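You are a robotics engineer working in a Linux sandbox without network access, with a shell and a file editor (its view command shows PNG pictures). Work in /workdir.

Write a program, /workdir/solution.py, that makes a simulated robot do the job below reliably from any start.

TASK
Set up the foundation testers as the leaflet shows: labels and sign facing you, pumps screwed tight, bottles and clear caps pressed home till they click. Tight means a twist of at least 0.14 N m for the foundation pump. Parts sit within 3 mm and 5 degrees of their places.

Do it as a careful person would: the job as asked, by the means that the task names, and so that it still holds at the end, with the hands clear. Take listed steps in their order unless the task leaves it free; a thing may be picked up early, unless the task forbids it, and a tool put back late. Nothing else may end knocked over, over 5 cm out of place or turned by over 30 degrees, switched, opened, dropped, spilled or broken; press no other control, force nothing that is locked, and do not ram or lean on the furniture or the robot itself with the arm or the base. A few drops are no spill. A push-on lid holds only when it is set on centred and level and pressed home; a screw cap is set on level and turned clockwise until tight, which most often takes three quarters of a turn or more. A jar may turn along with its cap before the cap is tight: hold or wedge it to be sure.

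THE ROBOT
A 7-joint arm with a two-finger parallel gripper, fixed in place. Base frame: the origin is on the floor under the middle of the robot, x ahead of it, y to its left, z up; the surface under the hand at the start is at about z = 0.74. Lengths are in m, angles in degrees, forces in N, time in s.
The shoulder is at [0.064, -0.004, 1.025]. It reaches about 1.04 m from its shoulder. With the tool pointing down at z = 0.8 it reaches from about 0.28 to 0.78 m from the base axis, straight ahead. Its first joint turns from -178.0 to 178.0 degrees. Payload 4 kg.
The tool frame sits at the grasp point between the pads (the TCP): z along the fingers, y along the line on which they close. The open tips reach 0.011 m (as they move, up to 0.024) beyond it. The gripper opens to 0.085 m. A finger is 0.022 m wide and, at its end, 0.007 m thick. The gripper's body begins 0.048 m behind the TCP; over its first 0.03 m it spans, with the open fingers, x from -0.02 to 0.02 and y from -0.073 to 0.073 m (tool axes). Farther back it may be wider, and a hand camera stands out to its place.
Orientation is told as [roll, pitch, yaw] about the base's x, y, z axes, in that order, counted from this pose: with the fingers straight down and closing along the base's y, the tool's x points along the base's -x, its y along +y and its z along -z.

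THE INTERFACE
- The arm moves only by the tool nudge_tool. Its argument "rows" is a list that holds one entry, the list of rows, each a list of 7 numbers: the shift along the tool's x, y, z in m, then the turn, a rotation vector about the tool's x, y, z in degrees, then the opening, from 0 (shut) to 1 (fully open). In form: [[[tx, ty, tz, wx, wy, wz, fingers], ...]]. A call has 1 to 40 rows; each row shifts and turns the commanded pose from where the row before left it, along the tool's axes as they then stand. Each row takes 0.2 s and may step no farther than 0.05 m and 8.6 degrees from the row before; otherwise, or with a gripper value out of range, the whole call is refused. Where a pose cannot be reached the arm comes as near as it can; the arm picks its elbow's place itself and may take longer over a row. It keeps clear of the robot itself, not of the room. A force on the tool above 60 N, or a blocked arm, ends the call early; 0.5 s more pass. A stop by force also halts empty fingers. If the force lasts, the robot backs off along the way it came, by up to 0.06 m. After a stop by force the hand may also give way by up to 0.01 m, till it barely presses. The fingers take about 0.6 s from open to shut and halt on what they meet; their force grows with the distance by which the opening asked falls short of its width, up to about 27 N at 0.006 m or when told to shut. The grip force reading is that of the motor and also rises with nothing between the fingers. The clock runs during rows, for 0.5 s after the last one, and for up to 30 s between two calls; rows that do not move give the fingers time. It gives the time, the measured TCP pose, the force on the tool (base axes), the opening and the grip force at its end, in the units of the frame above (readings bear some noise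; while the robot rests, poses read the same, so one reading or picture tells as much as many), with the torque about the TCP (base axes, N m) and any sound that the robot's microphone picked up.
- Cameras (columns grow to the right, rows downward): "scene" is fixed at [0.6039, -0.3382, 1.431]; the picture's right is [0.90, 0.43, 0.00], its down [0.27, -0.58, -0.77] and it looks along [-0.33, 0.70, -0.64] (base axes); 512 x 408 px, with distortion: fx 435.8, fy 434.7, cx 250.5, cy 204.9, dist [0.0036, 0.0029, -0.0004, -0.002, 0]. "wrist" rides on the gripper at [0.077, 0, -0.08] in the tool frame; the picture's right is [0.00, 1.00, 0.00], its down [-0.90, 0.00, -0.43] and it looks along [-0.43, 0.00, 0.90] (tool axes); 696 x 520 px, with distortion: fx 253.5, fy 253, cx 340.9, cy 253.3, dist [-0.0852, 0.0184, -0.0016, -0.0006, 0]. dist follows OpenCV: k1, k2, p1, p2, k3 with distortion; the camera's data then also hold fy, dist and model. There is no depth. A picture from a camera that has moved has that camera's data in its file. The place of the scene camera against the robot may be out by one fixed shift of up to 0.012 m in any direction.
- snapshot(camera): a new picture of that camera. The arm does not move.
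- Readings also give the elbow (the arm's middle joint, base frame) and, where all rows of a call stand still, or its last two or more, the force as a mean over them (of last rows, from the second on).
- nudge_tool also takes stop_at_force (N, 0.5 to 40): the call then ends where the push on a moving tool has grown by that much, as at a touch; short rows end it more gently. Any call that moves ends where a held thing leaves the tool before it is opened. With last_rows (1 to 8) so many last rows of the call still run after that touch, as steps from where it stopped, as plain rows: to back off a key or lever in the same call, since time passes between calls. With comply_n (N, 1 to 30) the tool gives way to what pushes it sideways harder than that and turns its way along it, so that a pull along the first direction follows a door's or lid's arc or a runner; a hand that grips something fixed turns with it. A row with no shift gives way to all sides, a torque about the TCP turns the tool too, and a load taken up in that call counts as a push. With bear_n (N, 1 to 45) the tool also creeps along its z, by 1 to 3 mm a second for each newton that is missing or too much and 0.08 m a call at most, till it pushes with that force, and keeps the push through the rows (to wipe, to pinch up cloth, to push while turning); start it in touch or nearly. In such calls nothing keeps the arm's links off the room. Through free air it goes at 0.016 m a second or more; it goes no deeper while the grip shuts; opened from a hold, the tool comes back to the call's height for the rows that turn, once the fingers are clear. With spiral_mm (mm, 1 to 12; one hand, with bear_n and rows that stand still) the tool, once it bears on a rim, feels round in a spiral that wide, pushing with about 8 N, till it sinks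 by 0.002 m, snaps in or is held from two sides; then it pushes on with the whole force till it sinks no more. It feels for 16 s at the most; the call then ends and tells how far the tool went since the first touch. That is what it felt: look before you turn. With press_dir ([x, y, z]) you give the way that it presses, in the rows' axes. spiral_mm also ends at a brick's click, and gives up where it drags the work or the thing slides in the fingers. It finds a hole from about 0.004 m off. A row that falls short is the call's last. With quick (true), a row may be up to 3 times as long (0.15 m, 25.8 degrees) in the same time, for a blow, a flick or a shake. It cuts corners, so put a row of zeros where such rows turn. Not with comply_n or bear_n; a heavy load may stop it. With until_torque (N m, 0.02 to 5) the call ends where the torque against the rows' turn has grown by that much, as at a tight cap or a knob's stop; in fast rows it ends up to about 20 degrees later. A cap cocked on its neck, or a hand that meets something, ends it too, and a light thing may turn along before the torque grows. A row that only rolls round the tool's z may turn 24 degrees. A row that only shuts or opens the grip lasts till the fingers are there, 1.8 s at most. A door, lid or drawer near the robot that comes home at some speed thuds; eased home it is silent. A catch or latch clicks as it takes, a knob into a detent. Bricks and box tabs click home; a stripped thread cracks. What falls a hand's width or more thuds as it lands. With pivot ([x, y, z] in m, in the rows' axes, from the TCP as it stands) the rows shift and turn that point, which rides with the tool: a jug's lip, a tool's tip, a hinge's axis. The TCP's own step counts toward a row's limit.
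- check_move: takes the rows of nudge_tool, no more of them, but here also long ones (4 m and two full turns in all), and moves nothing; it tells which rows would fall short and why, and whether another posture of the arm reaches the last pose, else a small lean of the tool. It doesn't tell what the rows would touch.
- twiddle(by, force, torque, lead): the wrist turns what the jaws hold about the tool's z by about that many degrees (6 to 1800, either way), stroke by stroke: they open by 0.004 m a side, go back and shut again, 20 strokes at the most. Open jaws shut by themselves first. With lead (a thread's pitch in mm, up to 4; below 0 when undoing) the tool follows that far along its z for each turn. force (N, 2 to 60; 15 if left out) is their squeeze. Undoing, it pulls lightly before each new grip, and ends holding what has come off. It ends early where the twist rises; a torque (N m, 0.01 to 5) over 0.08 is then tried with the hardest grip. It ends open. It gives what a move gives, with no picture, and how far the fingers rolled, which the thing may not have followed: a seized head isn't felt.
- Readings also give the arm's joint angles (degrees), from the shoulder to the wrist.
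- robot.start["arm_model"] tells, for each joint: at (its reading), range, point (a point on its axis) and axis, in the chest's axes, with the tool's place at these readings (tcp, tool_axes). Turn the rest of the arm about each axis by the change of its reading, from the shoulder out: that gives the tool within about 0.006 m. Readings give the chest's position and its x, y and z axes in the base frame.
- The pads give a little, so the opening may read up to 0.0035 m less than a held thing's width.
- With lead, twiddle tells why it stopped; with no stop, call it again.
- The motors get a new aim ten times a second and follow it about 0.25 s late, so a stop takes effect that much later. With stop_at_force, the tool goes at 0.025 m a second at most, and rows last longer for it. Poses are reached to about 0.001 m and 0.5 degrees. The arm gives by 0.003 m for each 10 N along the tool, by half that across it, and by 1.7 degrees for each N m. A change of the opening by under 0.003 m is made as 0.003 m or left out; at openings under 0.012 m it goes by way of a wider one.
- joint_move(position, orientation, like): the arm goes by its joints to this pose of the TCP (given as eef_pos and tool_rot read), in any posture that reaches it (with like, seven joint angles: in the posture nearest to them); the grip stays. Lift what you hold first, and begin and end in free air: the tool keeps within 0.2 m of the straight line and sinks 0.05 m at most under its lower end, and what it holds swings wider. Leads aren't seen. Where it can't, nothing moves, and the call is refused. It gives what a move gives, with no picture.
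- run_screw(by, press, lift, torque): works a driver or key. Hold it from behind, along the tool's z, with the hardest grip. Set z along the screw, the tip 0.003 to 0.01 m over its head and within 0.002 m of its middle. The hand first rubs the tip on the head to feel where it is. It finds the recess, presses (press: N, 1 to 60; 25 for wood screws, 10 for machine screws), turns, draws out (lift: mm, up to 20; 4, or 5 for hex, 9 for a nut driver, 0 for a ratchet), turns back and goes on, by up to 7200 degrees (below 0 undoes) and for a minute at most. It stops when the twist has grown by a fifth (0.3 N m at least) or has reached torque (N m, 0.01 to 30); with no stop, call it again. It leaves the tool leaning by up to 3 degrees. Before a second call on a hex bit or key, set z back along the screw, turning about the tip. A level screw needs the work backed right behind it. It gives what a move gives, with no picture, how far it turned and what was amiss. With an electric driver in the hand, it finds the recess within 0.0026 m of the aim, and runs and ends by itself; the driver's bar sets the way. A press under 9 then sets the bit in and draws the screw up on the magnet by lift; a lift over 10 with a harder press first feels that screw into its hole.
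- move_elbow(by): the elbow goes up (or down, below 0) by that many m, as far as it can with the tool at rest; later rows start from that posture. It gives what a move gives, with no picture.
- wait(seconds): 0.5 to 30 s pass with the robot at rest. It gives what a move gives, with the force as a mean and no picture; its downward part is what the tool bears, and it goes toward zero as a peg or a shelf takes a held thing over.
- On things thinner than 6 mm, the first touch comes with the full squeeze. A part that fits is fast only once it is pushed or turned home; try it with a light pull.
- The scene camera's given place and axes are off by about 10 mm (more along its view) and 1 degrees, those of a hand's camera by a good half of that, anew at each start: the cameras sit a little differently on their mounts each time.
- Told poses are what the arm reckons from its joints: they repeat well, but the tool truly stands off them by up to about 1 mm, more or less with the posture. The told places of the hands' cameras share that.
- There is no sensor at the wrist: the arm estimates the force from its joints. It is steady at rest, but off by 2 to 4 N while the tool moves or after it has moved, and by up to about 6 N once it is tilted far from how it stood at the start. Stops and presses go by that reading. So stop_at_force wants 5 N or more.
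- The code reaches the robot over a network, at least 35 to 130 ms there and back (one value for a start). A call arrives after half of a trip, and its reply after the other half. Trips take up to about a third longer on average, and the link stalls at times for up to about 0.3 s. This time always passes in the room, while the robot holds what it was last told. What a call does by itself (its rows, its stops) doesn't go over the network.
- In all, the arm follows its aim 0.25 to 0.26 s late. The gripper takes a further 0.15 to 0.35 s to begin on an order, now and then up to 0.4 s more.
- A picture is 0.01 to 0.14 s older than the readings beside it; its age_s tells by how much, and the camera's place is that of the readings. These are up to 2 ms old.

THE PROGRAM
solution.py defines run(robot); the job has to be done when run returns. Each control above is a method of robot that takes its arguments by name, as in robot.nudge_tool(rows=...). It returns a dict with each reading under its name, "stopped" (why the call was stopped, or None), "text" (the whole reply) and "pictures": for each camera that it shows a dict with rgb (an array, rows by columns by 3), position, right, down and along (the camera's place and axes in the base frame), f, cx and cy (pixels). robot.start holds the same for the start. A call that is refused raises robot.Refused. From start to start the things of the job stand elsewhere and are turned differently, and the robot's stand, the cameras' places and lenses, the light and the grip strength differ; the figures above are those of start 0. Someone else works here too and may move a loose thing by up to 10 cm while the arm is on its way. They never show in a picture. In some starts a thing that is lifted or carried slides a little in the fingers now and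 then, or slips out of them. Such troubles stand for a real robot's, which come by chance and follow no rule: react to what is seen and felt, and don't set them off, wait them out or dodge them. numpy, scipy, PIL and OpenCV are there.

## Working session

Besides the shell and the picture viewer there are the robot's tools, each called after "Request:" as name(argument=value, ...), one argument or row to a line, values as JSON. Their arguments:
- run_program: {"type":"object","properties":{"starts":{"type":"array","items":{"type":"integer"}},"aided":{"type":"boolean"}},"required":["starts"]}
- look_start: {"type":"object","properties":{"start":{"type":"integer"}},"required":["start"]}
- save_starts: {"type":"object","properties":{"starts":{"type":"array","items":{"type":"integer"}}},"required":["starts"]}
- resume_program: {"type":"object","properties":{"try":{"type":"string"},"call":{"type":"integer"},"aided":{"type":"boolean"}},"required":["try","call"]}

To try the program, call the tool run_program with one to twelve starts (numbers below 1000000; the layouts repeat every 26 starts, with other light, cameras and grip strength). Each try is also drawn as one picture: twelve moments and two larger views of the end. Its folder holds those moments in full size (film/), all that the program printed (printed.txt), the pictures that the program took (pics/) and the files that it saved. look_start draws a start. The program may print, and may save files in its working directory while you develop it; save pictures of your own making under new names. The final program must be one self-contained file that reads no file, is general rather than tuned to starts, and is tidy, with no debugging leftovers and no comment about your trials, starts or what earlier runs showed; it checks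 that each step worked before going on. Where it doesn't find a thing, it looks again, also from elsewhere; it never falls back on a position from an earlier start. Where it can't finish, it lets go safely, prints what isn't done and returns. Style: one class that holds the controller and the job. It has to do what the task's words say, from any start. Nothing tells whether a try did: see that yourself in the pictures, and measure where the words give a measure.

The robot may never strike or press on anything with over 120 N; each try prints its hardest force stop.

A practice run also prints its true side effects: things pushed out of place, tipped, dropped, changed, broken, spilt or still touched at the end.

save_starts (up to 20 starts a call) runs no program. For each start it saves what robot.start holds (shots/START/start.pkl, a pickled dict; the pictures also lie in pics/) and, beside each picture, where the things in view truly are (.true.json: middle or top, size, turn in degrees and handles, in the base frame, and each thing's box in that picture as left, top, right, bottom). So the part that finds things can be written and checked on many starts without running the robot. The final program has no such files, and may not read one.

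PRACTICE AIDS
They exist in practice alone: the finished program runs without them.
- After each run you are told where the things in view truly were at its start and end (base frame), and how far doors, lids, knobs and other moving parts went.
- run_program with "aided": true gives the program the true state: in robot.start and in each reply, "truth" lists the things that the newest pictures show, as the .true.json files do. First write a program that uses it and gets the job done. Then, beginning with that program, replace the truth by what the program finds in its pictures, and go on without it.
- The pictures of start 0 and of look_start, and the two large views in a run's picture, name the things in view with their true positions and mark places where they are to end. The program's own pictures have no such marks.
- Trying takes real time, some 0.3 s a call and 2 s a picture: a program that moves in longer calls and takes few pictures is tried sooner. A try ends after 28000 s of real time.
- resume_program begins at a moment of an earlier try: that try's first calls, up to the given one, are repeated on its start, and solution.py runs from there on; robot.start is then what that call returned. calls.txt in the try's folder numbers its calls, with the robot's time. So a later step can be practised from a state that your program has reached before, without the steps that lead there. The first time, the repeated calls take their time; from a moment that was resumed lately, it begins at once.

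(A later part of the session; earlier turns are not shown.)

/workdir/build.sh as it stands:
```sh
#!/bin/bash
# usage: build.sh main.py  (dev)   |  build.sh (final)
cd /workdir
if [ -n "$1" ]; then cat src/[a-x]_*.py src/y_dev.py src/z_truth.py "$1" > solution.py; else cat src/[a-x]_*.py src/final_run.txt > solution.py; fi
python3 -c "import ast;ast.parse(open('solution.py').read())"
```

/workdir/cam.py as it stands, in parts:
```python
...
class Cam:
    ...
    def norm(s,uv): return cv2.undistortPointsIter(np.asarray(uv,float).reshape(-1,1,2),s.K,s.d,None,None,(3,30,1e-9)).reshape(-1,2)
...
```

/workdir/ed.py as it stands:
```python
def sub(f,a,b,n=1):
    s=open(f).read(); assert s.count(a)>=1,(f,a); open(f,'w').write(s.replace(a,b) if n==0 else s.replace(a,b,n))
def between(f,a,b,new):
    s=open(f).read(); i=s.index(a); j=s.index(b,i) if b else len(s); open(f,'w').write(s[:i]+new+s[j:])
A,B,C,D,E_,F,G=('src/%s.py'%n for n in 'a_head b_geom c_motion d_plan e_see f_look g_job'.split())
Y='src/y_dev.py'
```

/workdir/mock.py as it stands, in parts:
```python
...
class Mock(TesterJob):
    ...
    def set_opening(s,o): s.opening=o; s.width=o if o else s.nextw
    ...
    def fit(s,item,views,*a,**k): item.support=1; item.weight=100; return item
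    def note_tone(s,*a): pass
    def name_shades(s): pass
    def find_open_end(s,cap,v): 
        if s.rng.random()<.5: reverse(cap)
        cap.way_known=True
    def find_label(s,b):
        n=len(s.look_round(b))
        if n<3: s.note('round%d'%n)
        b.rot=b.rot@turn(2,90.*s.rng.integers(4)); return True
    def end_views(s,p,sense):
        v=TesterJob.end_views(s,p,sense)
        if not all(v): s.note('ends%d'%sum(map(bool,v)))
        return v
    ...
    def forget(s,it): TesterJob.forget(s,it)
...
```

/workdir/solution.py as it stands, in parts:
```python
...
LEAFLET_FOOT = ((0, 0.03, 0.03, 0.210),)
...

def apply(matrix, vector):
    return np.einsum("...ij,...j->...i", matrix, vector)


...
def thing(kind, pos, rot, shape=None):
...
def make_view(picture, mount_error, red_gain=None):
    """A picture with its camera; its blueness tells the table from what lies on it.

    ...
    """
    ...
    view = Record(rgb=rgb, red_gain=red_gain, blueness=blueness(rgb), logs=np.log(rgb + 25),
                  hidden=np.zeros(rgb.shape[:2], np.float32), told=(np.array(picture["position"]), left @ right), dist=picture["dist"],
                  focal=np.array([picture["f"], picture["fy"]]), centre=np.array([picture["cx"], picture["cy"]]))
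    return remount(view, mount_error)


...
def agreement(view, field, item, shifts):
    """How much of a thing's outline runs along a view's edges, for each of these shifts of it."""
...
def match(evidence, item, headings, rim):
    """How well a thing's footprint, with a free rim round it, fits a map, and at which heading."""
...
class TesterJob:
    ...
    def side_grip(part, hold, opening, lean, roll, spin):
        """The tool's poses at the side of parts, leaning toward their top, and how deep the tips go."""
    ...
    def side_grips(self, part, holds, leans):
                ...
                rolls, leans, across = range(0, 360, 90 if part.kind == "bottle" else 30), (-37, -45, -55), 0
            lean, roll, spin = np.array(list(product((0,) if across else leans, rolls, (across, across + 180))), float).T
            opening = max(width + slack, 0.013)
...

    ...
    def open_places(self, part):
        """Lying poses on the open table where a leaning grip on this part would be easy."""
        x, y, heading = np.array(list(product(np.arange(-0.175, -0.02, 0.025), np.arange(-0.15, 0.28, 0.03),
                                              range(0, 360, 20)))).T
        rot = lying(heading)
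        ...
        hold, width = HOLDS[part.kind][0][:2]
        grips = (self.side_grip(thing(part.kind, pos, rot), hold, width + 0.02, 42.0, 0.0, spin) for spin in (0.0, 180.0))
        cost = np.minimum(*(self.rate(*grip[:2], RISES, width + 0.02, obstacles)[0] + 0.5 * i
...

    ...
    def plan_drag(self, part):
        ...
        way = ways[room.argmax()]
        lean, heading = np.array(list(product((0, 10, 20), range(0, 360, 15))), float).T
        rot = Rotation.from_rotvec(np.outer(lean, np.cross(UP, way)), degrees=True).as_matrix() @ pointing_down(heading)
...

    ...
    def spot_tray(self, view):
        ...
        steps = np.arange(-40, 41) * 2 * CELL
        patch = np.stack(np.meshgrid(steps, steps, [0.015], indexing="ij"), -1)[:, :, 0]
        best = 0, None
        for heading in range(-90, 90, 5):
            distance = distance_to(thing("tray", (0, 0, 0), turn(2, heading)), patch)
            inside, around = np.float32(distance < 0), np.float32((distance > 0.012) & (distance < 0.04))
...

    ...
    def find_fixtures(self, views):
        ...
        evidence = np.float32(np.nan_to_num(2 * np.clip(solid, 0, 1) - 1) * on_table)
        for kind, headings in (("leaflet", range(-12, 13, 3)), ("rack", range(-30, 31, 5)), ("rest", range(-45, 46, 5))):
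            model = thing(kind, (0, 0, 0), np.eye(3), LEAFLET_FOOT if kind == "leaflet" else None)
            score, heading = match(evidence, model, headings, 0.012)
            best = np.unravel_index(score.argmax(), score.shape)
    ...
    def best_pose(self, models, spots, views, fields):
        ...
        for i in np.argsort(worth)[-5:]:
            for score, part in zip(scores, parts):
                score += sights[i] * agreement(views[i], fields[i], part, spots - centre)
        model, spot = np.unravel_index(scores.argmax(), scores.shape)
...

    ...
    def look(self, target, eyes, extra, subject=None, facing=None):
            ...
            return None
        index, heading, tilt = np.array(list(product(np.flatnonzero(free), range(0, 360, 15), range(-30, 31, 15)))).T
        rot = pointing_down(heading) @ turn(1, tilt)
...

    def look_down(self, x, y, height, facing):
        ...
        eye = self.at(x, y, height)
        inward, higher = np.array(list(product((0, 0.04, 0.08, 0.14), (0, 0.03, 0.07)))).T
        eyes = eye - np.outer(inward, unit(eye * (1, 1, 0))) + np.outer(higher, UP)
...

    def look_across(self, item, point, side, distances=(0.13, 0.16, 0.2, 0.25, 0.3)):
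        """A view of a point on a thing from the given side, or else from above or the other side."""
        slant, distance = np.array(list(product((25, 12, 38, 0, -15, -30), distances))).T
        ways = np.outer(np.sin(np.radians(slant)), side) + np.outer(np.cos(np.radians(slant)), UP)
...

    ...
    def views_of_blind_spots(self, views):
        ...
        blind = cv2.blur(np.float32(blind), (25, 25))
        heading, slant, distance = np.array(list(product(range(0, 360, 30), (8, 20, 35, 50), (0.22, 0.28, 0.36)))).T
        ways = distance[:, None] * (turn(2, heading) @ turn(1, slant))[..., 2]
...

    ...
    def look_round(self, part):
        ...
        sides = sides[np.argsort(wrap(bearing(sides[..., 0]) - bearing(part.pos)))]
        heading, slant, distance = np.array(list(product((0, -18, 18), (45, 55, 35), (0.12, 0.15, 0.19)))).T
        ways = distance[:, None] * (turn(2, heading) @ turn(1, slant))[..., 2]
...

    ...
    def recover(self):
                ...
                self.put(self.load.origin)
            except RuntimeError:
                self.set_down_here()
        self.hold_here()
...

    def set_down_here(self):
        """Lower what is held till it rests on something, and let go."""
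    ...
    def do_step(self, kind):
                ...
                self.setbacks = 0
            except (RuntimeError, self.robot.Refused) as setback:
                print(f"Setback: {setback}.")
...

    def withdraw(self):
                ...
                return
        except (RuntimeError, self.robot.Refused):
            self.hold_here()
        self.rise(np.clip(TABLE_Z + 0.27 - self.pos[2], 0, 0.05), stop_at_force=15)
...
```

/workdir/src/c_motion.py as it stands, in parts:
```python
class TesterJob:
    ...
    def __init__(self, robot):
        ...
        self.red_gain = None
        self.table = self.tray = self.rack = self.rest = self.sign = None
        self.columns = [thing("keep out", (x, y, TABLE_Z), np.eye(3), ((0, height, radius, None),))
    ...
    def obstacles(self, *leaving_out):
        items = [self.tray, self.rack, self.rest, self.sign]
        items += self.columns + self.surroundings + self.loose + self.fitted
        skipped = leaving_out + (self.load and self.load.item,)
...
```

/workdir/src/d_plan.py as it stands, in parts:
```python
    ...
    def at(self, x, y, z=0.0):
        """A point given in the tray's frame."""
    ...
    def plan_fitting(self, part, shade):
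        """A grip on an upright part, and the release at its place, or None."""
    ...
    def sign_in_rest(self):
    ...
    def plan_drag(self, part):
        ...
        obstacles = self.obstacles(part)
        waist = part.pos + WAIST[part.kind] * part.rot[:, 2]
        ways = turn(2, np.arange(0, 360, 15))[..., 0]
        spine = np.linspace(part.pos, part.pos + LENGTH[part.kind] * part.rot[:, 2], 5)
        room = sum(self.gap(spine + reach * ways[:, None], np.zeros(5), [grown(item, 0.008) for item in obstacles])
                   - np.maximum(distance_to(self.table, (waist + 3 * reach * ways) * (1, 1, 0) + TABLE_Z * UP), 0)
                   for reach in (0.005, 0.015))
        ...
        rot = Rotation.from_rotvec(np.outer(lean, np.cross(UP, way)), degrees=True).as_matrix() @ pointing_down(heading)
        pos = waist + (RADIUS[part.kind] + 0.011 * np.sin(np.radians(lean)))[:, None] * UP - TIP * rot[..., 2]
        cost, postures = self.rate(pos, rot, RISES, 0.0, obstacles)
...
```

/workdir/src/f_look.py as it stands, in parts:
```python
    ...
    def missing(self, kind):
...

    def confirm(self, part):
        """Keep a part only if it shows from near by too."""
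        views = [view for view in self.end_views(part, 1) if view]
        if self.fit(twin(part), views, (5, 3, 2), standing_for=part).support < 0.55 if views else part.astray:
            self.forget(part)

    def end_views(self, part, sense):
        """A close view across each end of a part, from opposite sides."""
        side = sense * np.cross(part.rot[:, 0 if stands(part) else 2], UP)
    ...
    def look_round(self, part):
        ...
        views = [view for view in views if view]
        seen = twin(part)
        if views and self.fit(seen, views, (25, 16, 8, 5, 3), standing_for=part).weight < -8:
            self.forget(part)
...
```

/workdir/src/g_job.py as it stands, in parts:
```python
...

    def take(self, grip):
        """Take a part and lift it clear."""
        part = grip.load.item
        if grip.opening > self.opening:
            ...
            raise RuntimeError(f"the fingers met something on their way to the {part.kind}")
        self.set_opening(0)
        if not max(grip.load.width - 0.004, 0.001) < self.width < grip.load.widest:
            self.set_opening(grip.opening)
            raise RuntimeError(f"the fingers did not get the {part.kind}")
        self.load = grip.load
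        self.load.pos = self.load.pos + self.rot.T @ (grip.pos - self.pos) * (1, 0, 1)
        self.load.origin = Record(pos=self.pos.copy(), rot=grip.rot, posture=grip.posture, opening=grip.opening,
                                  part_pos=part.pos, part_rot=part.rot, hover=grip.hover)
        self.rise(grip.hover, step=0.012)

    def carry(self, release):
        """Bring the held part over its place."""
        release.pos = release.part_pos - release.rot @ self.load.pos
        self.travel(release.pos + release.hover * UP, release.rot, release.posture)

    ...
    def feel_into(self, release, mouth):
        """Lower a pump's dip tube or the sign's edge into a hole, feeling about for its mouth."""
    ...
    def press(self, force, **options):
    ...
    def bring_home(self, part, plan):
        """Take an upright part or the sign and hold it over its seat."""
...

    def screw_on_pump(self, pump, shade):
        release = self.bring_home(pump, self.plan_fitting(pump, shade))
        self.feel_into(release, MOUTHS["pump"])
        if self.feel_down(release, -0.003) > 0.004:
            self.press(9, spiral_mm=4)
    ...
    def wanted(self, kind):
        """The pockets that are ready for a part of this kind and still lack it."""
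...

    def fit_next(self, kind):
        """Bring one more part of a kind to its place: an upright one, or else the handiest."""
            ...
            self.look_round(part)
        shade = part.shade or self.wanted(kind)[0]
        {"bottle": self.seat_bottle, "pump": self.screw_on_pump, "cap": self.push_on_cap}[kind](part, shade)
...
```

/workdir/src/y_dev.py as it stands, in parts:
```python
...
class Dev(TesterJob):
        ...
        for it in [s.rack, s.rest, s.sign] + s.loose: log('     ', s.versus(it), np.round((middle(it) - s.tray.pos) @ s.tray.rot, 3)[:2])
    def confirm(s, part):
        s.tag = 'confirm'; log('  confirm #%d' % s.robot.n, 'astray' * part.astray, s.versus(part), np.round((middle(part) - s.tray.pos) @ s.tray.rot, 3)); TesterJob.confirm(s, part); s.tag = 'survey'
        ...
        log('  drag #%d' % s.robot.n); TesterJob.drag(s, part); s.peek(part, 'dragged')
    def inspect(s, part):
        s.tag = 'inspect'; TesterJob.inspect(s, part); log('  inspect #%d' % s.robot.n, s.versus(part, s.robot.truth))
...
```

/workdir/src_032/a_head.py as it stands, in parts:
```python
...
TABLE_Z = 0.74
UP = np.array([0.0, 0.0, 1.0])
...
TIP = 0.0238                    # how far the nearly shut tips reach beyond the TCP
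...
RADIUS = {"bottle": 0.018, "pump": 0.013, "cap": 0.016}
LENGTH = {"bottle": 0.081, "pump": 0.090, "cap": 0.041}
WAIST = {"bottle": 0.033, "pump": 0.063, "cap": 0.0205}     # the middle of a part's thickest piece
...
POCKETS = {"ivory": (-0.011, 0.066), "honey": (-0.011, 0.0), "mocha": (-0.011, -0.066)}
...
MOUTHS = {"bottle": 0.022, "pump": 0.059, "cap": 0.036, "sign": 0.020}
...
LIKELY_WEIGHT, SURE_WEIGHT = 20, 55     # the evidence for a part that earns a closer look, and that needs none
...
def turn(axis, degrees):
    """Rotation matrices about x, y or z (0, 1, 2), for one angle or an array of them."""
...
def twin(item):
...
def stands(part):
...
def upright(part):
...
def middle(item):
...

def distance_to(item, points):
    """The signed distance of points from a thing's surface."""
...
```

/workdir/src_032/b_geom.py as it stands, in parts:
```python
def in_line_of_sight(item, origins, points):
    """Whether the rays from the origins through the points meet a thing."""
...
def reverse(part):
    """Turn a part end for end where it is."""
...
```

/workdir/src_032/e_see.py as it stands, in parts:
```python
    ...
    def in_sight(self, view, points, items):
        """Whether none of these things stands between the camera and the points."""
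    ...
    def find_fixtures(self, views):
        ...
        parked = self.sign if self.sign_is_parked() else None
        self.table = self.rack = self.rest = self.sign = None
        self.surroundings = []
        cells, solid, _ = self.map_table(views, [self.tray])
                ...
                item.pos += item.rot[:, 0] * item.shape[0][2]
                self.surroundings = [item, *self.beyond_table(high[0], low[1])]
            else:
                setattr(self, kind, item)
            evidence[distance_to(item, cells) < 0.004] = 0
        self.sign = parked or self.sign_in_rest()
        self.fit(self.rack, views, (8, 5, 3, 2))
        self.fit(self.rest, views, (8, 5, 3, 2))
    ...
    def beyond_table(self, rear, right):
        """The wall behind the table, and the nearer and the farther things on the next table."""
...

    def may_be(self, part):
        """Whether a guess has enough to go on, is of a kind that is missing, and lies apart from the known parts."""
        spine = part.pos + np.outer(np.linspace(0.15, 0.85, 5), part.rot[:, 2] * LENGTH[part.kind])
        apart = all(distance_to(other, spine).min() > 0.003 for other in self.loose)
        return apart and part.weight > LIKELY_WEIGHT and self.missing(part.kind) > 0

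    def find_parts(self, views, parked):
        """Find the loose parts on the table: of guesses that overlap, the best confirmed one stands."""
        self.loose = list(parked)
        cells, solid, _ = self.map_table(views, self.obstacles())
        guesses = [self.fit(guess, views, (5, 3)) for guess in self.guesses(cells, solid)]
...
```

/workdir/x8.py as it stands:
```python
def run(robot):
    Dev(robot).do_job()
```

```bash
cd /workdir; rm -rf src_034; cp -r src src_034; cat > e1.py <<'EOF'
from ed import *
# leaflet as its own attribute
sub(C,"self.table = self.tray = self.rack = self.rest = self.sign = None","self.table = self.tray = self.rack = self.rest = self.sign = self.leaflet = None")
sub(C,"items = [self.tray, self.rack, self.rest, self.sign]\n","items = [self.tray, self.rack, self.rest, self.sign, self.leaflet]\n")
sub(E_,"        self.table = self.rack = self.rest = self.sign = None\n","        self.table = self.rack = self.rest = self.sign = self.leaflet = None\n")
sub(E_,"""                self.surroundings = [item, *self.beyond_table(high[0], low[1])]
            else:
                setattr(self, kind, item)
""","""            setattr(self, kind, item)
""")
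sub(E_,"""        self.sign = parked or self.sign_in_rest()
        self.fit(self.rack""","""        self.surroundings = self.beyond_table(high[0], low[1])
        self.sign = parked or self.sign_in_rest()
        self.fit(self.rack""")
between(E_,"    def may_be(","    def find_parts(",'''    def may_be(self, part):
        """Whether a guess has enough to go on, is of a kind that is missing, and is where a part can be."""
        spine = part.pos + np.outer(np.linspace(0.15, 0.85, 5), part.rot[:, 2] * LENGTH[part.kind])
        fixed = [self.tray, self.rack, self.rest] + ([] if stands(part) else self.fitted)
        return (part.weight > LIKELY_WEIGHT and self.missing(part.kind) > 0
                and all(distance_to(other, spine).min() > 0.003 for other in self.loose)
                and all(distance_to(item, waist(part)) > RADIUS[part.kind] / 2 for item in fixed)
                and self.in_sight(Record(pos=waist(part) + UP), waist(part), [self.leaflet]))

''')
sub(A,"def distance_to(item, points):",'''def waist(part):
    return part.pos + part.rot[:, 2] * WAIST[part.kind]


def distance_to(item, points):''')
sub(E_,"and self.in_sight(Record(pos=waist(part) + UP), waist(part), [self.leaflet]))","and not in_line_of_sight(self.leaflet, waist(part), waist(part) + UP))")
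sub(D,"""        waist = part.pos + WAIST[part.kind] * part.rot[:, 2]
""","")
sub(D,"(waist + 3 * reach * ways) * (1, 1, 0) + TABLE_Z * UP), 0)","(back + 3 * reach * ways) * (1, 1, 0) + TABLE_Z * UP), 0)")
sub(D,"        pos = waist + (RADIUS[part.kind] + 0.011 * np.sin(np.radians(lean)))[:, None] * UP - TIP * rot[..., 2]","        pos = back + 0.011 * np.sin(np.radians(lean))[:, None] * UP - TIP * rot[..., 2]")
sub(D,"        ways = turn(2, np.arange(0, 360, 15))[..., 0]\n","        back = waist(part) + RADIUS[part.kind] * UP\n        ways = turn(2, np.arange(0, 360, 15))[..., 0]\n")
between(F,"    def confirm(","    def end_views(",'''    def confirm(self, part):
        """Keep a part only if it shows from near by too."""
        views = [view for view in self.end_views(part, 1) if view]
        seen = views and self.fit(twin(part), views, (5, 3, 2), standing_for=part)
        if seen.support < 0.55 or seen.weight < 9 * len(views) if seen else part.astray:
            self.forget(part)

''')
between(F,"    def inspect(","    def find_open_end(",'''    def refit(self, part, views, reaches):
        """A copy of a part that is fitted to close views; end for end, if it plainly fits them better so."""
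        seen, other = twin(part), twin(part)
        self.fit(seen, views, reaches, standing_for=part)
        if part.kind == "bottle" or (part.kind == "pump" and not stands(part)):
            reverse(other)
            if self.fit(other, views, reaches, standing_for=part).weight > seen.weight + 15:
                return other
        return seen

    def inspect(self, part):
        """Look at a loose part from near by, to settle how it lies and which end is which."""
        views = self.end_views(part, 1)
        good = [view for view in views if view]
        if good:
            seen = self.refit(part, good, (5, 4) if part.astray else (12, 8, 6))
            if seen.weight < 0 or np.linalg.norm(middle(seen) - middle(part)) > 0.012:
                self.forget(part)
                raise RuntimeError(f"the {part.kind} is not where it was seen")
            part.pos, part.rot = seen.pos, seen.rot
        self.note_tone(part, good)
        self.name_shades()
        if part.kind == "cap" and not (stands(part) or part.way_known or part.astray):
            self.find_open_end(part, views)

''')
between(F,"        seen = twin(part)\n        if views and self.fit(seen, views, (25","    def find_label(",'''        seen = views and self.refit(part, views, (25, 16, 8, 6))
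        if seen and seen.weight < -8:
            self.forget(part)
            raise RuntimeError(f"the {part.kind} does not stand where it was left")
        if seen and seen.weight > 8:
            part.pos, part.rot = seen.pos, seen.rot
        if not upright(part):
            raise RuntimeError(f"the {part.kind} stands on its head")
        return views

''')
# grasp / take, pump that is in a neck already
sub(G,'''    def take(self, grip):
        """Take a part and lift it clear."""
''','''    def grasp(self, grip):
        """Bring the open hand down round a part and shut it."""
''')
sub(G,'''part_pos=part.pos, part_rot=part.rot, hover=grip.hover)
''','''part_pos=part.pos, part_rot=part.rot, hover=grip.hover)

    def take(self, grip):
        self.grasp(grip)
''')
sub(G,'''    def screw_on_pump(self, pump, shade):
        release = self.bring_home(pump, self.plan_fitting(pump, shade))
        self.feel_into(release, MOUTHS["pump"])
''','''    def set_on_pump(self, pump, plan):
        """Set a pump's collar on its bottle's neck, and take a new, centred grip on it."""
        release = self.bring_home(pump, plan)
        self.feel_into(release, MOUTHS["pump"])
''')
sub(G,'''        self.set_opening(0)
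        self.press(5)
''','''        self.set_opening(0)
        return release

    def screw_on_pump(self, pump, shade):
        plan = self.plan_fitting(pump, shade)
        if plan and self.pocket_under(pump) == shade:
            # It has fallen into place; the thread may have caught, so it is not lifted.
            grip, release = plan
            grip.pos, grip.rot, grip.posture = release.pos, release.rot, release.posture
            self.grasp(grip)
        else:
            release = self.set_on_pump(pump, plan)
        self.press(5)
''')
sub(G,"shade = part.shade or self.wanted(kind)[0]","shade = part.shade or self.pocket_under(part) or self.wanted(kind)[0]")
sub(G,'''    def fit_next(self, kind):''','''    def pocket_under(self, part):
        """The wanted pocket over which a part stands, if any."""
        return next((shade for shade in self.wanted(part.kind)
                     if np.linalg.norm((part.pos - self.at(*POCKETS[shade]))[:2]) < 0.005), None)

    def fit_next(self, kind):''')
EOF
python3 e1.py; ./build.sh x8.py; cat mock.py | head -120; cat mk.sh
```

```text
from off import *
import collections
LAY=pickle.load(open('v/layouts.pkl','rb'))
class Fake:
    class Refused(Exception): pass
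    def __init__(s,st): s.start=st
class Mock(TesterJob):
    def __init__(s,seed,T=None):
        TesterJob.__init__(s,Fake(pickle.load(open(f'shots/{seed%26}/start.pkl','rb')))); s.reply=dict(stopped=None); s.ev=[]; s.path=[]; s.legs=0; s.secs=0; s.rng=np.random.default_rng(seed); s.T=T; s.slow=collections.Counter(); s.world=None
    def note(s,x): s.ev.append(x)
    def send(s,rows,**o):
        opt=s.inverse(s.aim_pos,s.aim_rot); d=np.nan_to_num(np.abs(opt-s.angles).max(-1),nan=999)
        if d.min()>45: s.note('IKFAIL'); s.hold_here(); return s.reply
        s.angles=opt[d.argmin()]; s.pos,s.rot=s.aim_pos.copy(),s.aim_rot.copy(); s.clicked|='bear_n' in o; s.secs+=0.2*len(rows)+0.5; return s.reply
    def set_opening(s,o): s.opening=o; s.width=o if o else s.nextw
    def swing(s,a,b,pose=None):
        if s.load:
            P=(s.forward(np.linspace(a,b,8))[0]-s.tray.pos)@s.tray.rot; w=effort(a,b)/8
            s.path+=[(z,max(-.24-x,abs(y)-.345),w) for x,y,z in P]
        s.secs+=1+effort(a,b)/20; s.angles=np.array(b); s.pos,s.rot=pose or s.forward(b)[:2]; s.hold_here(); s.legs+=1
    def route(s,g):
        t=time.time(); r=TesterJob.route(s,g); s.slow['route']+=time.time()-t
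        if r is None: s.note('NOROUTE')
        elif len(r)>4: s.note('r%d'%len(r))
        return r
    def snapshot(s): return Record(pos=s.pos)
    def fit(s,item,views,*a,**k): item.support=1; item.weight=100; return item
    def note_tone(s,*a): pass
    def name_shades(s): pass
    def find_open_end(s,cap,v): 
        if s.rng.random()<.5: reverse(cap)
        cap.way_known=True
    def find_label(s,b):
        n=len(s.look_round(b))
        if n<3: s.note('round%d'%n)
        b.rot=b.rot@turn(2,90.*s.rng.integers(4)); return True
    def end_views(s,p,sense):
        v=TesterJob.end_views(s,p,sense)
        if not all(v): s.note('ends%d'%sum(map(bool,v)))
        return v
    def drag(s,p):
        pl=s.plan_drag(p); TesterJob.drag(s,p); p.pos=p.pos+0.01*pl.way; s.note('DRAG')
    def feel_down(s,r,h): s.move(np.r_[s.aim_pos[:2],r.pos[2]+max(h,0)]); return max(h,0)
    def twist(s,d,**o): return 900 if d==1200 else 30
    def take(s,g):
        s.nextw=g.load.width; s.note('%s%.0f'%(g.load.item.kind[0].upper() if not stands(g.load.item) else g.load.item.kind[0],g.cost)); TesterJob.take(s,g)
    def forget(s,it): TesterJob.forget(s,it)
    def survey(s):
        if s.world: 
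            s.note('|resurvey'); return
        s.world=True; build(s,s.T); s.table=thing('table',s.at(0.039,0),s.tray.rot,((-0.001,0,0.279,0.345),))
        keep=(s.surroundings,s.loose,s.rack,s.rest,s.sign); s.loose=[]; s.rack=s.rest=s.sign=None
        s.surroundings=[s.keep_out((-0.5, 1), (-0.6, 0.6), 0.18), *s.beyond_table(0.25, -0.3),s.keep_out((0.21, 1), (-0.5, 0.5), 0.3)]
        n=len(s.views_from(HIGH_VIEWS)); s.surroundings,s.loose,s.rack,s.rest,s.sign=keep; n+=len(s.views_from(LOW_VIEWS))
        if n<11: s.note('views%d'%n)
    def do_step(s,kind):
        s.setbacks=0
        while s.wanted(kind) and s.setbacks<4:
            try:
                if not s.world: s.survey()
                s.fit_next(kind); s.setbacks=0
            except RuntimeError as e:
                s.note('!!'+str(e)); s.setbacks+=1; s.recover()
TRAYS=[(45,x,y) for x in (.51,.56,.61) for y in (-.27,-.32,-.37,-.42,-.47)]+[(0,.46,-.42),(0,.46,-.47)]
def build(J,T):
    if isinstance(T,list):
        truth_world(J,T)
        if T is LAY[24]:
            J.tray.pos=np.array([.5164,.3975,.74]); J.tray.rot=S=turn(2,45.); J.surroundings=[thing('leaflet',J.at(.152,0.008)+S@turn(1,27.)@[0.05,0,0],S@turn(1,27.))]
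        J.surroundings=J.surroundings[:1]+J.beyond_table(0.318,-0.345)
        for p in J.loose:
            if p.kind=='bottle': p.shade=p.name.split()[1]
        return
    g=np.random.default_rng(T); yaw,x,y=TRAYS[g.integers(len(TRAYS))]; S=turn(2,float(yaw))
    J.rack=thing('rack',S@(x,y,.74),S); J.tray=thing('tray',J.rack.pos+S@[0.0362,0.2355,0],S)
    fx,fy=(0.152,0) if g.random()<.6 else (g.uniform(.085,.155),g.uniform(-.1,.04))
    J.surroundings=[thing('leaflet',J.at(fx,fy)+S@turn(1,27.)@[0.05,0,0],S@turn(1,27.))]+J.beyond_table(0.318,-0.345)
    def gap(p):
        ring=np.vstack([corners(pc,8) for pc in p.shape])@p.rot.T+p.pos
        k=g.integers(len(ring),size=(2,600)); u=g.random((600,1)); sp=np.vstack([ring,ring[k[0]]*u+ring[k[1]]*(1-u)])
        return min(distance_to(o,sp).min() for o in J.obstacles(p))
    while True:
        G=S@turn(2,g.uniform(-30,30)*(g.random()<.6)); r=thing('rest',J.at(g.uniform(0,.13),g.uniform(.17,.28)),G)
        if gap(r)>0.008 and np.hypot(r.pos[0]-.06,r.pos[1])<.735: J.rest=r; J.place_sign_model(); break
    for kind,lo,hi in (('bottle',-.14,.31),('pump',-.32,.11),('cap',-.2,.28)):
        for shade in POCKETS:
            while True:
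                R=lying(g.uniform(0,360)); c=J.at(g.uniform(-.21,.15),g.uniform(lo,hi),RADIUS[kind]); p=thing(kind,c-R[:,2]*LENGTH[kind]/2,R)
                if gap(p)>(0.005 if g.random()<.25 else 0.02) and np.hypot(c[0]-.06,c[1])<.8: p.shade=shade if kind=='bottle' else None; J.loose.append(p); break
def one(s):
    import io,contextlib
    J=Mock(s,LAY[s] if s<26 else s); t=time.time()
    with contextlib.redirect_stdout(io.StringIO()) as o: J.do_job()
    left=[(p.kind,np.round((middle(p)-J.tray.pos)@J.tray.rot,3)[:2].tolist(),round(float(np.hypot(middle(p)[0]-.06,middle(p)[1])),2)) for p in J.loose if p.kind=='bottle' or J.wanted(p.kind)]
    z,e,w=np.array(J.path).T; J.ev.insert(0,'len%.0f zmean%.3f hi%.2f zmax%.2f edge%.2f emax%.3f'%(w.sum(),z@w/w.sum(),(z>.2)@w/w.sum(),z.max(),(e>-.04)@w/w.sum(),e.max()))
    return '%d %s cpu%.0f(r%.0f) t%.0f %s %s'%(s,'ok' if 'set up' in o.getvalue() else 'FAIL',time.time()-t,J.slow['route'],J.secs,' '.join(J.ev),left or '')
if __name__=='__main__':
    from multiprocessing import Pool
    with Pool(2) as P:
        for r in P.imap(one,eval(sys.argv[1])): print(r,flush=True)
#!/bin/bash
export OMP_NUM_THREADS=1 OPENBLAS_NUM_THREADS=1; timeout 570 python3 mock.py "$1" | sed 's/no grip was found on the/NG/g; s/the hand cannot bring the/CB/g; s/ to its place//g' > v/mock.txt; echo ok $(grep -c " ok " v/mock.txt) of $(wc -l < v/mock.txt); grep -E "${2:-FAIL|!!|NOROUTE|views|round}" v/mock.txt | cut -c1-260
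```

```bash
cd /workdir; cat > lint.py <<'EOF'
import ast,re,sys
s=open('solution.py').read(); t=ast.parse(s)
for i,l in enumerate(s.split('\n'),1):
    if len(l)>120: print('long',i,len(l),l.strip()[:70])
names=[]
for n in ast.walk(t):
    if isinstance(n,(ast.FunctionDef,ast.ClassDef)): names.append(n.name)
for n in t.body:
    if isinstance(n,ast.Assign):
        for x in n.targets: names+=[y.id for y in ast.walk(x) if isinstance(y,ast.Name)]
    if isinstance(n,(ast.Import,ast.ImportFrom)): names+=[a.asname or a.name for a in n.names]
for n in names:
    if len(re.findall(r'\b%s\b'%n,s))<2: print('unused',n)
for a in set(re.findall(r'\.(\w+) = ',s))|set(re.findall(r'(\w+)=',s)):
    if len(re.findall(r'\b%s\b'%a,s))<2: print('attr once',a)
top=set(names)
for f in ast.walk(t):
    if isinstance(f,ast.FunctionDef):
        st={y.id for y in ast.walk(f) if isinstance(y,ast.Name) and isinstance(y.ctx,ast.Store)}|{a.arg for a in f.args.args}
        ld={y.id for y in ast.walk(f) if isinstance(y,ast.Name) and isinstance(y.ctx,ast.Load)}
        for x in st-ld-{'_','self'}: print('unused local',f.name,x)
        for x in st&{n.name for n in t.body if isinstance(n,ast.FunctionDef)}: print('shadows',f.name,x)
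print(len(s.split('\n')),'lines')
EOF
./build.sh; python3 lint.py; ./mk.sh "list(range(26))"
```

```text
long 303 135 hidden=np.zeros(rgb.shape[:2], np.float32), told=(np.array(picture["po
long 767 121 lean, roll, spin = np.array(list(product((0,) if across else leans, ro
long 914 122 grips = (self.side_grip(thing(part.kind, pos, rot), hold, width + 0.02
long 1126 121 for kind, headings in (("leaflet", range(-12, 13, 3)), ("rack", range(
unused run
unused __init__
attr once loss
attr once f_scale
attr once borderValue
attr once initial
attr once indices
attr once return_predecessors
attr once returnPoints
attr once orientation
attr once keepdims
attr once borderType
attr once endpoint
attr once max_nfev
attr once x_scale
attr once size
attr once press_dir
shadows spot_tray patch
unused local best_pose score
1874 lines
ok 26 of 26
```

```bash
cd /workdir; cat > e2.py <<'EOF'
from ed import *
sub(B,'''                  hidden=np.zeros(rgb.shape[:2], np.float32), told=(np.array(picture["position"]), left @ right), dist=picture["dist"],
                  focal=np.array([picture["f"], picture["fy"]]), centre=np.array([picture["cx"], picture["cy"]]))''',
'''                  hidden=np.zeros(rgb.shape[:2], np.float32), told=(np.array(picture["position"]), left @ right),
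                  focal=np.array([picture["f"], picture["fy"]]), centre=np.array([picture["cx"], picture["cy"]]),
                  dist=picture["dist"])''')
sub(D,'''            lean, roll, spin = np.array(list(product((0,) if across else leans, rolls, (across, across + 180))), float).T''',
'''            lean, roll, spin = combinations_of((0,) if across else leans, rolls, (across, across + 180))''')
sub(D,'''        grips = (self.side_grip(thing(part.kind, pos, rot), hold, width + 0.02, 42.0, 0.0, spin) for spin in (0.0, 180.0))''',
'''        grips = (self.side_grip(thing(part.kind, pos, rot), hold, width + 0.02, 42, 0, spin) for spin in (0, 180))''')
sub(D,'''        x, y, heading = np.array(list(product(np.arange(-0.175, -0.02, 0.025), np.arange(-0.15, 0.28, 0.03),
                                              range(0, 360, 20)))).T''',
'''        x, y, heading = combinations_of(np.arange(-0.175, -0.02, 0.025), np.arange(-0.15, 0.28, 0.03),
                                        range(0, 360, 20))''')
sub(D,"np.array(list(product((0, 10, 20), range(0, 360, 15))), float).T","combinations_of((0, 10, 20), range(0, 360, 15))")
sub(F,"np.array(list(product(np.flatnonzero(free), range(0, 360, 15), range(-30, 31, 15)))).T","combinations_of(np.flatnonzero(free), range(0, 360, 15), range(-30, 31, 15))")
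sub(F,"np.array(list(product((0, 0.04, 0.08, 0.14), (0, 0.03, 0.07)))).T","combinations_of((0, 0.04, 0.08, 0.14), (0, 0.03, 0.07))")
sub(F,"np.array(list(product((25, 12, 38, 0, -15, -30), distances))).T","combinations_of((25, 12, 38, 0, -15, -30), distances)")
sub(F,"np.array(list(product(range(0, 360, 30), (8, 20, 35, 50), (0.22, 0.28, 0.36)))).T","combinations_of(range(0, 360, 30), (8, 20, 35, 50), (0.22, 0.28, 0.36))")
sub(F,"np.array(list(product((0, -18, 18), (45, 55, 35), (0.12, 0.15, 0.19)))).T","combinations_of((0, -18, 18), (45, 55, 35), (0.12, 0.15, 0.19))")
sub(A,"def apply(matrix, vector):",'''def combinations_of(*choices):
    """Every way to take one value from each of the choices, as one array for each."""
    return np.array(list(product(*choices))).T


def apply(matrix, vector):''')
sub(E_,'''        for kind, headings in (("leaflet", range(-12, 13, 3)), ("rack", range(-30, 31, 5)), ("rest", range(-45, 46, 5))):
            model = thing(kind, (0, 0, 0), np.eye(3), LEAFLET_FOOT if kind == "leaflet" else None)
            score, heading = match(evidence, model, headings, 0.012)''','''        for kind, skew, step in (("leaflet", 12, 3), ("rack", 30, 5), ("rest", 45, 5)):
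            model = thing(kind, (0, 0, 0), np.eye(3), LEAFLET_FOOT if kind == "leaflet" else None)
            score, heading = match(evidence, model, range(-skew, skew + 1, step), 0.012)''')
sub(E_,"        patch = np.stack(np.meshgrid(steps, steps, [0.015]","        window = np.stack(np.meshgrid(steps, steps, [0.015]")
sub(E_,'turn(2, heading)), patch)','turn(2, heading)), window)')
sub(E_,'''            for score, part in zip(scores, parts):
                score += sights[i] * agreement(views[i], fields[i], part, spots - centre)''','''            for row, part in enumerate(parts):
                scores[row] += sights[i] * agreement(views[i], fields[i], part, spots - centre)''')
sub(G,"except (RuntimeError, self.robot.Refused) as setback:","except (RuntimeError, ValueError, IndexError, self.robot.Refused) as setback:")
sub(G,"            except RuntimeError:\n                self.set_down_here()","            except (RuntimeError, self.robot.Refused):\n                self.set_down_here()")
EOF
python3 e2.py; ./build.sh; python3 lint.py | grep -v "attr once"; ./mk.sh "[0,14,24,22]"; cp solution.py final_035.py
```

```text
unused run
unused __init__
1880 lines
ok 4 of 4
```

Request:
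run_program(
  starts=[1001,1002,1003,1004,1005,1006,1007,1008],
  aided=false,
)

```text
start 1001: the program ran to its end; ended at 1504 s after 566 calls; force stops 0; side effects: none; picture: runs/035_start1001/film.png
truly, at the start (base frame, m): tester sign middle [0.328, 0.534, 0.824], turned -58.0 degrees; square ivory bottle middle [0.462, 0.434, 0.758], turned 95.0 degrees; foundation pump middle [0.507, 0.001, 0.753], turned -92.0 degrees; clear pump cap middle [0.429, 0.222, 0.756], turned -26.0 degrees; square honey bottle middle [0.249, 0.279, 0.758], turned 8.0 degrees; foundation pump middle [0.518, 0.419, 0.753], turned 49.0 degrees; clear pump cap middle [0.249, 0.421, 0.756], turned 106.0 degrees; square mocha bottle middle [0.203, 0.34, 0.758], turned -141.0 degrees; foundation pump middle [0.332, 0.197, 0.753], turned -97.0 degrees; clear pump cap middle [0.312, 0.336, 0.756], turned -32.0 degrees; sign rest middle [0.326, 0.534, 0.753], turned -58.0 degrees
truly, at the end (base frame, m): tester sign middle [0.469, 0.348, 0.83], turned -45.0 degrees; square ivory bottle middle [0.392, 0.365, 0.789], turned -45.0 degrees; foundation pump middle [0.485, 0.272, 0.807], turned -42.0 degrees; clear pump cap middle [0.485, 0.272, 0.837], turned 146.0 degrees; square honey bottle middle [0.438, 0.318, 0.789], turned -45.0 degrees; foundation pump middle [0.392, 0.365, 0.807], turned 138.0 degrees; clear pump cap middle [0.438, 0.318, 0.837], turned -32.0 degrees; square mocha bottle middle [0.485, 0.272, 0.789], turned -45.0 degrees; foundation pump middle [0.438, 0.318, 0.807], turned 16.0 degrees; clear pump cap middle [0.392, 0.365, 0.837], turned -166.0 degrees; pump rack middle [0.589, 0.136, 0.771], turned -45.0 degrees; leaflet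 middle [0.602, 0.52, 0.873], turned -43.0 degrees; sign rest middle [0.329, 0.535, 0.753], turned -59.0 degrees
The testers are set up.

start 1002: the program ran to its end; ended at 1520 s after 570 calls; force stops 0; side effects: none; picture: runs/035_start1002/film.png
truly, at the start (base frame, m): tester sign middle [0.304, 0.505, 0.824], turned -24.0 degrees; square ivory bottle middle [0.465, 0.445, 0.758], turned -100.0 degrees; foundation pump middle [0.573, 0.315, 0.753], turned -4.0 degrees; clear pump cap middle [0.568, 0.222, 0.756], turned -9.0 degrees; square honey bottle middle [0.325, 0.237, 0.758], turned -85.0 degrees; foundation pump middle [0.694, 0.219, 0.753], turned -135.0 degrees; clear pump cap middle [0.386, 0.164, 0.756], turned 140.0 degrees; square mocha bottle middle [0.231, 0.355, 0.758], turned -160.0 degrees; foundation pump middle [0.538, 0.319, 0.753], turned 41.0 degrees; clear pump cap middle [0.452, 0.134, 0.756], turned -58.0 degrees; pump rack middle [0.587, 0.134, 0.771], turned -45.0 degrees; leaflet middle [0.621, 0.501, 0.873], turned -45.0 degrees; grooved post middle [0.681, -0.036, 0.834], turned -45.0 degrees; grooved post middle [0.624, -0.093, 0.834], turned -45.0 degrees; sign rest middle [0.304, 0.504, 0.753], turned -24.0 degrees
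truly, at the end (base frame, m): tester sign middle [0.469, 0.349, 0.83], turned -45.0 degrees; square ivory bottle middle [0.392, 0.365, 0.789], turned -45.0 degrees; foundation pump middle [0.438, 0.318, 0.807], turned 16.0 degrees; clear pump cap middle [0.485, 0.272, 0.837], turned 103.0 degrees; square honey bottle middle [0.438, 0.318, 0.789], turned -45.0 degrees; foundation pump middle [0.392, 0.365, 0.807], turned -150.0 degrees; clear pump cap middle [0.392, 0.365, 0.837], turned 114.0 degrees; square mocha bottle middle [0.485, 0.272, 0.789], turned -45.0 degrees; foundation pump middle [0.485, 0.272, 0.807], turned -125.0 degrees; clear pump cap middle [0.438, 0.318, 0.837], turned 88.0 degrees; pump rack middle [0.588, 0.136, 0.771], turned -45.0 degrees; leaflet middle [0.621, 0.501, 0.873], turned -45.0 degrees; sign rest middle [0.304, 0.506, 0.753], turned -23.0 degrees
Setback: the fingers met something on their way to the pump.
The testers are set up.

start 1003: the program ran to its end; ended at 1538 s after 596 calls; force stops 0; side effects: none; picture: runs/035_start1003/film.png
truly, at the start (base frame, m): tester sign middle [0.418, 0.496, 0.824], turned -45.0 degrees; square ivory bottle middle [0.44, 0.381, 0.758], turned -3.0 degrees; foundation pump middle [0.63, 0.287, 0.753], turned 127.0 degrees; clear pump cap middle [0.341, 0.239, 0.756], turned 17.0 degrees; square honey bottle middle [0.292, 0.35, 0.758], turned 166.0 degrees; foundation pump middle [0.789, 0.159, 0.753], turned -50.0 degrees; clear pump cap middle [0.442, 0.221, 0.756], turned -77.0 degrees; square mocha bottle middle [0.464, 0.103, 0.758], turned -166.0 degrees; foundation pump middle [0.584, 0.361, 0.753], turned 19.0 degrees; clear pump cap middle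 [0.384, 0.164, 0.756], turned 123.0 degrees; grooved post middle [0.695, -0.163, 0.834], turned -45.0 degrees; grooved post middle [0.752, -0.107, 0.834], turned -45.0 degrees; pump rack middle [0.658, 0.064, 0.771], turned -45.0 degrees; globe bulb middle [0.723, -0.228, 0.782], turned -45.0 degrees; globe bulb middle [0.77, -0.182, 0.782], turned -45.0 degrees; bulb and post rack middle [0.749, -0.161, 0.755], turned -45.0 degrees
truly, at the end (base frame, m): tester sign middle [0.539, 0.278, 0.83], turned -45.0 degrees; square ivory bottle middle [0.462, 0.294, 0.789], turned -45.0 degrees; foundation pump middle [0.556, 0.201, 0.807], turned -90.0 degrees; clear pump cap middle [0.462, 0.294, 0.837], turned 135.0 degrees; square honey bottle middle [0.509, 0.247, 0.789], turned -45.0 degrees; foundation pump middle [0.462, 0.294, 0.807], turned -74.0 degrees; clear pump cap middle [0.556, 0.201, 0.837], turned 104.0 degrees; square mocha bottle middle [0.556, 0.201, 0.789], turned -45.0 degrees; foundation pump middle [0.509, 0.247, 0.807], turned -73.0 degrees; clear pump cap middle [0.509, 0.247, 0.837], turned 121.0 degrees; pump rack middle [0.659, 0.066, 0.771], turned -45.0 degrees; leaflet middle [0.692, 0.43, 0.873], turned -45.0 degrees; sign rest middle [0.419, 0.496, 0.753], turned -45.0 degrees
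The testers are set up.

start 1004: the program ran to its end; ended at 1814 s after 721 calls; force stops 0; side effects: none; picture: runs/035_start1004/film.png
truly, at the start (base frame, m): tester sign middle [0.627, -0.017, 0.824], turned -81.0 degrees; square ivory bottle middle [0.464, 0.01, 0.758], turned -173.0 degrees; foundation pump middle [0.338, -0.313, 0.753], turned 95.0 degrees; clear pump cap middle [0.37, 0.052, 0.756], turned 56.0 degrees; square honey bottle middle [0.315, -0.135, 0.758], turned 166.0 degrees; foundation pump middle [0.436, -0.274, 0.753], turned -21.0 degrees; clear pump cap middle [0.29, -0.013, 0.756], turned -43.0 degrees; square mocha bottle middle [0.421, -0.075, 0.758], turned 154.0 degrees; foundation pump middle [0.472, -0.395, 0.753], turned -110.0 degrees; clear pump cap middle [0.561, -0.178, 0.756], turned -106.0 degrees; leaflet middle [0.711, -0.344, 0.873], turned -91.0 degrees; pump rack middle [0.46, -0.47, 0.771], turned -90.0 degrees; sign rest middle [0.626, -0.017, 0.753], turned -81.0 degrees; grooved post middle [0.406, -0.657, 0.834], turned -90.0 degrees
truly, at the end (base frame, m): tester sign middle [0.528, -0.235, 0.83], turned -90.0 degrees; square ivory bottle middle [0.485, -0.169, 0.789], turned -90.0 degrees; foundation pump middle [0.485, -0.169, 0.807], turned 120.0 degrees; clear pump cap middle [0.485, -0.169, 0.837], turned -30.0 degrees; square honey bottle middle [0.485, -0.235, 0.789], turned -90.0 degrees; foundation pump middle [0.485, -0.301, 0.807], turned -135.0 degrees; clear pump cap middle [0.485, -0.301, 0.837], turned 105.0 degrees; square mocha bottle middle [0.485, -0.301, 0.789], turned -90.0 degrees; foundation pump middle [0.485, -0.235, 0.807], turned -90.0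 degrees; clear pump cap middle [0.485, -0.235, 0.837], turned 120.0 degrees; pump rack middle [0.461, -0.47, 0.771], turned -90.0 degrees; leaflet middle [0.711, -0.344, 0.873], turned -91.0 degrees; sign rest middle [0.628, -0.017, 0.753], turned -81.0 degrees
Setback: the pump is not where it was seen.
Setback: the fingers met something on their way to the cap.
The testers are set up.

start 1005: the program ran to its end; ended at 1401 s after 524 calls; force stops 0; side effects: none; picture: runs/035_start1005/film.png
truly, at the start (base frame, m): tester sign middle [0.421, 0.541, 0.824], turned -54.0 degrees; square ivory bottle middle [0.358, 0.376, 0.758], turned 156.0 degrees; foundation pump middle [0.566, 0.018, 0.753], turned -175.0 degrees; clear pump cap middle [0.396, 0.445, 0.756], turned -76.0 degrees; square honey bottle middle [0.221, 0.386, 0.758], turned 56.0 degrees; foundation pump middle [0.786, 0.17, 0.753], turned -128.0 degrees; clear pump cap middle [0.445, 0.268, 0.756], turned -19.0 degrees; square mocha bottle middle [0.323, 0.28, 0.758], turned 65.0 degrees; foundation pump middle [0.521, 0.176, 0.753], turned -138.0 degrees; clear pump cap middle [0.496, 0.099, 0.756], turned 139.0 degrees; grooved post middle [0.695, -0.093, 0.834], turned -45.0 degrees; globe bulb middle [0.723, -0.158, 0.782], turned -45.0 degrees; grooved post middle [0.752, -0.036, 0.834], turned -45.0 degrees; globe bulb middle [0.77, -0.111, 0.782], turned -45.0 degrees; bulb and post rack middle [0.749, -0.09, 0.755], turned -45.0 degrees; pump rack middle [0.658, 0.134, 0.771], turned -45.0 degrees
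truly, at the end (base frame, m): tester sign middle [0.539, 0.349, 0.83], turned -45.0 degrees; square ivory bottle middle [0.462, 0.365, 0.789], turned -45.0 degrees; foundation pump middle [0.462, 0.365, 0.807], turned -29.0 degrees; clear pump cap middle [0.556, 0.272, 0.837], turned 104.0 degrees; square honey bottle middle [0.509, 0.318, 0.789], turned -44.0 degrees; foundation pump middle [0.556, 0.272, 0.807], turned -46.0 degrees; clear pump cap middle [0.509, 0.318, 0.837], turned 121.0 degrees; square mocha bottle middle [0.556, 0.272, 0.789], turned -45.0 degrees; foundation pump middle [0.509, 0.318, 0.807], turned -68.0 degrees; clear pump cap middle [0.462, 0.365, 0.837], turned 135.0 degrees; pump rack middle [0.659, 0.135, 0.771], turned -45.0 degrees; leaflet middle [0.724, 0.461, 0.873], turned -44.0 degrees; sign rest middle [0.421, 0.541, 0.753], turned -54.0 degrees
The testers are set up.

start 1006: the program ran to its end; ended at 1500 s after 561 calls; force stops 0; side effects: none; picture: runs/035_start1006/film.png
truly, at the start (base frame, m): tester sign middle [0.603, 0.047, 0.824], turned -86.0 degrees; square ivory bottle middle [0.44, 0.099, 0.758], turned 159.0 degrees; foundation pump middle [0.428, -0.373, 0.753], turned -92.0 degrees; clear pump cap middle [0.364, -0.289, 0.756], turned 34.0 degrees; square honey bottle middle [0.571, -0.292, 0.758], turned 66.0 degrees; foundation pump middle [0.387, -0.207, 0.753], turned -51.0 degrees; clear pump cap middle [0.358, -0.081, 0.756], turned -69.0 degrees; square mocha bottle middle [0.268, -0.095, 0.758], turned 122.0 degrees; foundation pump middle [0.292, -0.384, 0.753], turned 179.0 degrees; clear pump cap middle [0.443, -0.006, 0.756], turned -159.0 degrees; pump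 rack middle [0.46, -0.42, 0.771], turned -90.0 degrees; grooved post middle [0.406, -0.607, 0.834], turned -90.0 degrees; grooved post middle [0.326, -0.607, 0.834], turned -90.0 degrees; leaflet middle [0.747, -0.208, 0.873], turned -90.0 degrees
truly, at the end (base frame, m): tester sign middle [0.525, -0.185, 0.83], turned -90.0 degrees; square ivory bottle middle [0.485, -0.119, 0.789], turned -90.0 degrees; foundation pump middle [0.485, -0.119, 0.807], turned -30.0 degrees; clear pump cap middle [0.485, -0.251, 0.837], turned 88.0 degrees; square honey bottle middle [0.485, -0.185, 0.789], turned -90.0 degrees; foundation pump middle [0.485, -0.251, 0.807], turned -105.0 degrees; clear pump cap middle [0.485, -0.119, 0.837], turned 91.0 degrees; square mocha bottle middle [0.485, -0.251, 0.789], turned -90.0 degrees; foundation pump middle [0.485, -0.185, 0.807], turned -75.0 degrees; clear pump cap middle [0.485, -0.185, 0.837], turned 105.0 degrees; pump rack middle [0.461, -0.42, 0.771], turned -90.0 degrees; leaflet middle [0.747, -0.208, 0.873], turned -90.0 degrees; sign rest middle [0.602, 0.047, 0.753], turned -86.0 degrees
The testers are set up.

start 1007: the program ran to its end; ended at 1825 s after 679 calls; force stops 0; side effects: none; picture: runs/035_start1007/film.png
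truly, at the start (base frame, m): tester sign middle [0.367, 0.559, 0.824], turned -49.0 degrees; square ivory bottle middle [0.146, 0.32, 0.758], turned -95.0 degrees; foundation pump middle [0.487, 0.037, 0.753], turned -106.0 degrees; clear pump cap middle [0.225, 0.448, 0.756], turned -39.0 degrees; square honey bottle middle [0.252, 0.517, 0.758], turned 151.0 degrees; foundation pump middle [0.532, 0.407, 0.753], turned 36.0 degrees; clear pump cap middle [0.518, 0.171, 0.756], turned 131.0 degrees; square mocha bottle middle [0.252, 0.343, 0.758], turned 152.0 degrees; foundation pump middle [0.633, 0.266, 0.753], turned -138.0 degrees; clear pump cap middle [0.42, 0.224, 0.756], turned -147.0 degrees; sign rest middle [0.366, 0.558, 0.753], turned -49.0 degrees
truly, at the end (base frame, m): tester sign middle [0.469, 0.349, 0.83], turned -45.0 degrees; square ivory bottle middle [0.392, 0.365, 0.789], turned -45.0 degrees; foundation pump middle [0.392, 0.365, 0.807], turned -30.0 degrees; clear pump cap middle [0.438, 0.318, 0.837], turned 150.0 degrees; square honey bottle middle [0.438, 0.318, 0.789], turned -46.0 degrees; foundation pump middle [0.438, 0.318, 0.807], turned -45.0 degrees; clear pump cap middle [0.392, 0.365, 0.837], turned -165.0 degrees; square mocha bottle middle [0.485, 0.272, 0.789], turned -45.0 degrees; foundation pump middle [0.485, 0.272, 0.807], turned -15.0 degrees; clear pump cap middle [0.485, 0.272, 0.837], turned 135.0 degrees; pump rack middle [0.588, 0.135, 0.771], turned -45.0 degrees; leaflet middle [0.635, 0.494, 0.873], turned -45.0 degrees; sign rest middle [0.368, 0.559, 0.753], turned -50.0 degrees
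Setback: the bottle is not where it was seen.
Setback: no loose cap was found.
The testers are set up.

start 1008: the program ran to its end; ended at 1830 s after 675 calls; force stops 0; side effects: none; picture: runs/035_start1008/film.png
truly, at the start (base frame, m): tester sign middle [0.587, 0.051, 0.824], turned -89.0 degrees; square ivory bottle middle [0.451, 0.088, 0.758], turned 151.0 degrees; foundation pump middle [0.626, -0.428, 0.753], turned -14.0 degrees; clear pump cap middle [0.314, -0.033, 0.756], turned -102.0 degrees; square honey bottle middle [0.59, -0.159, 0.758], turned 67.0 degrees; foundation pump middle [0.393, -0.259, 0.753], turned -124.0 degrees; clear pump cap middle [0.569, -0.267, 0.756], turned -11.0 degrees; square mocha bottle middle [0.403, -0.003, 0.758], turned 129.0 degrees; foundation pump middle [0.569, -0.102, 0.753], turned 164.0 degrees; clear pump cap middle [0.326, -0.371, 0.756], turned -154.0 degrees; pump rack middle [0.46, -0.42, 0.771], turned -90.0 degrees; leaflet middle [0.735, -0.149, 0.873], turned -90.0 degrees; grooved post middle [0.406, -0.607, 0.834], turned -90.0 degrees; grooved post middle [0.326, -0.607, 0.834], turned -90.0 degrees; sign rest middle [0.586, 0.051, 0.753], turned -89.0 degrees
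truly, at the end (base frame, m): tester sign middle [0.528, -0.185, 0.83], turned -90.0 degrees; square ivory bottle middle [0.485, -0.119, 0.789], turned -90.0 degrees; foundation pump middle [0.485, -0.119, 0.807], turned -116.0 degrees; clear pump cap middle [0.485, -0.119, 0.837], turned 45.0 degrees; square honey bottle middle [0.485, -0.185, 0.789], turned -89.0 degrees; foundation pump middle [0.485, -0.251, 0.807], turned -165.0 degrees; clear pump cap middle [0.485, -0.185, 0.837], turned 15.0 degrees; square mocha bottle middle [0.485, -0.251, 0.789], turned -90.0 degrees; foundation pump middle [0.485, -0.185, 0.807], turned 15.0 degrees; clear pump cap middle [0.485, -0.251, 0.837], turned 45.0 degrees; pump rack middle [0.461, -0.42, 0.771], turned -90.0 degrees; leaflet middle [0.735, -0.149, 0.873], turned -90.0 degrees; sign rest middle [0.587, 0.051, 0.753], turned -88.0 degrees
Setback: the bottle is not where it was seen.
The testers are set up.
```

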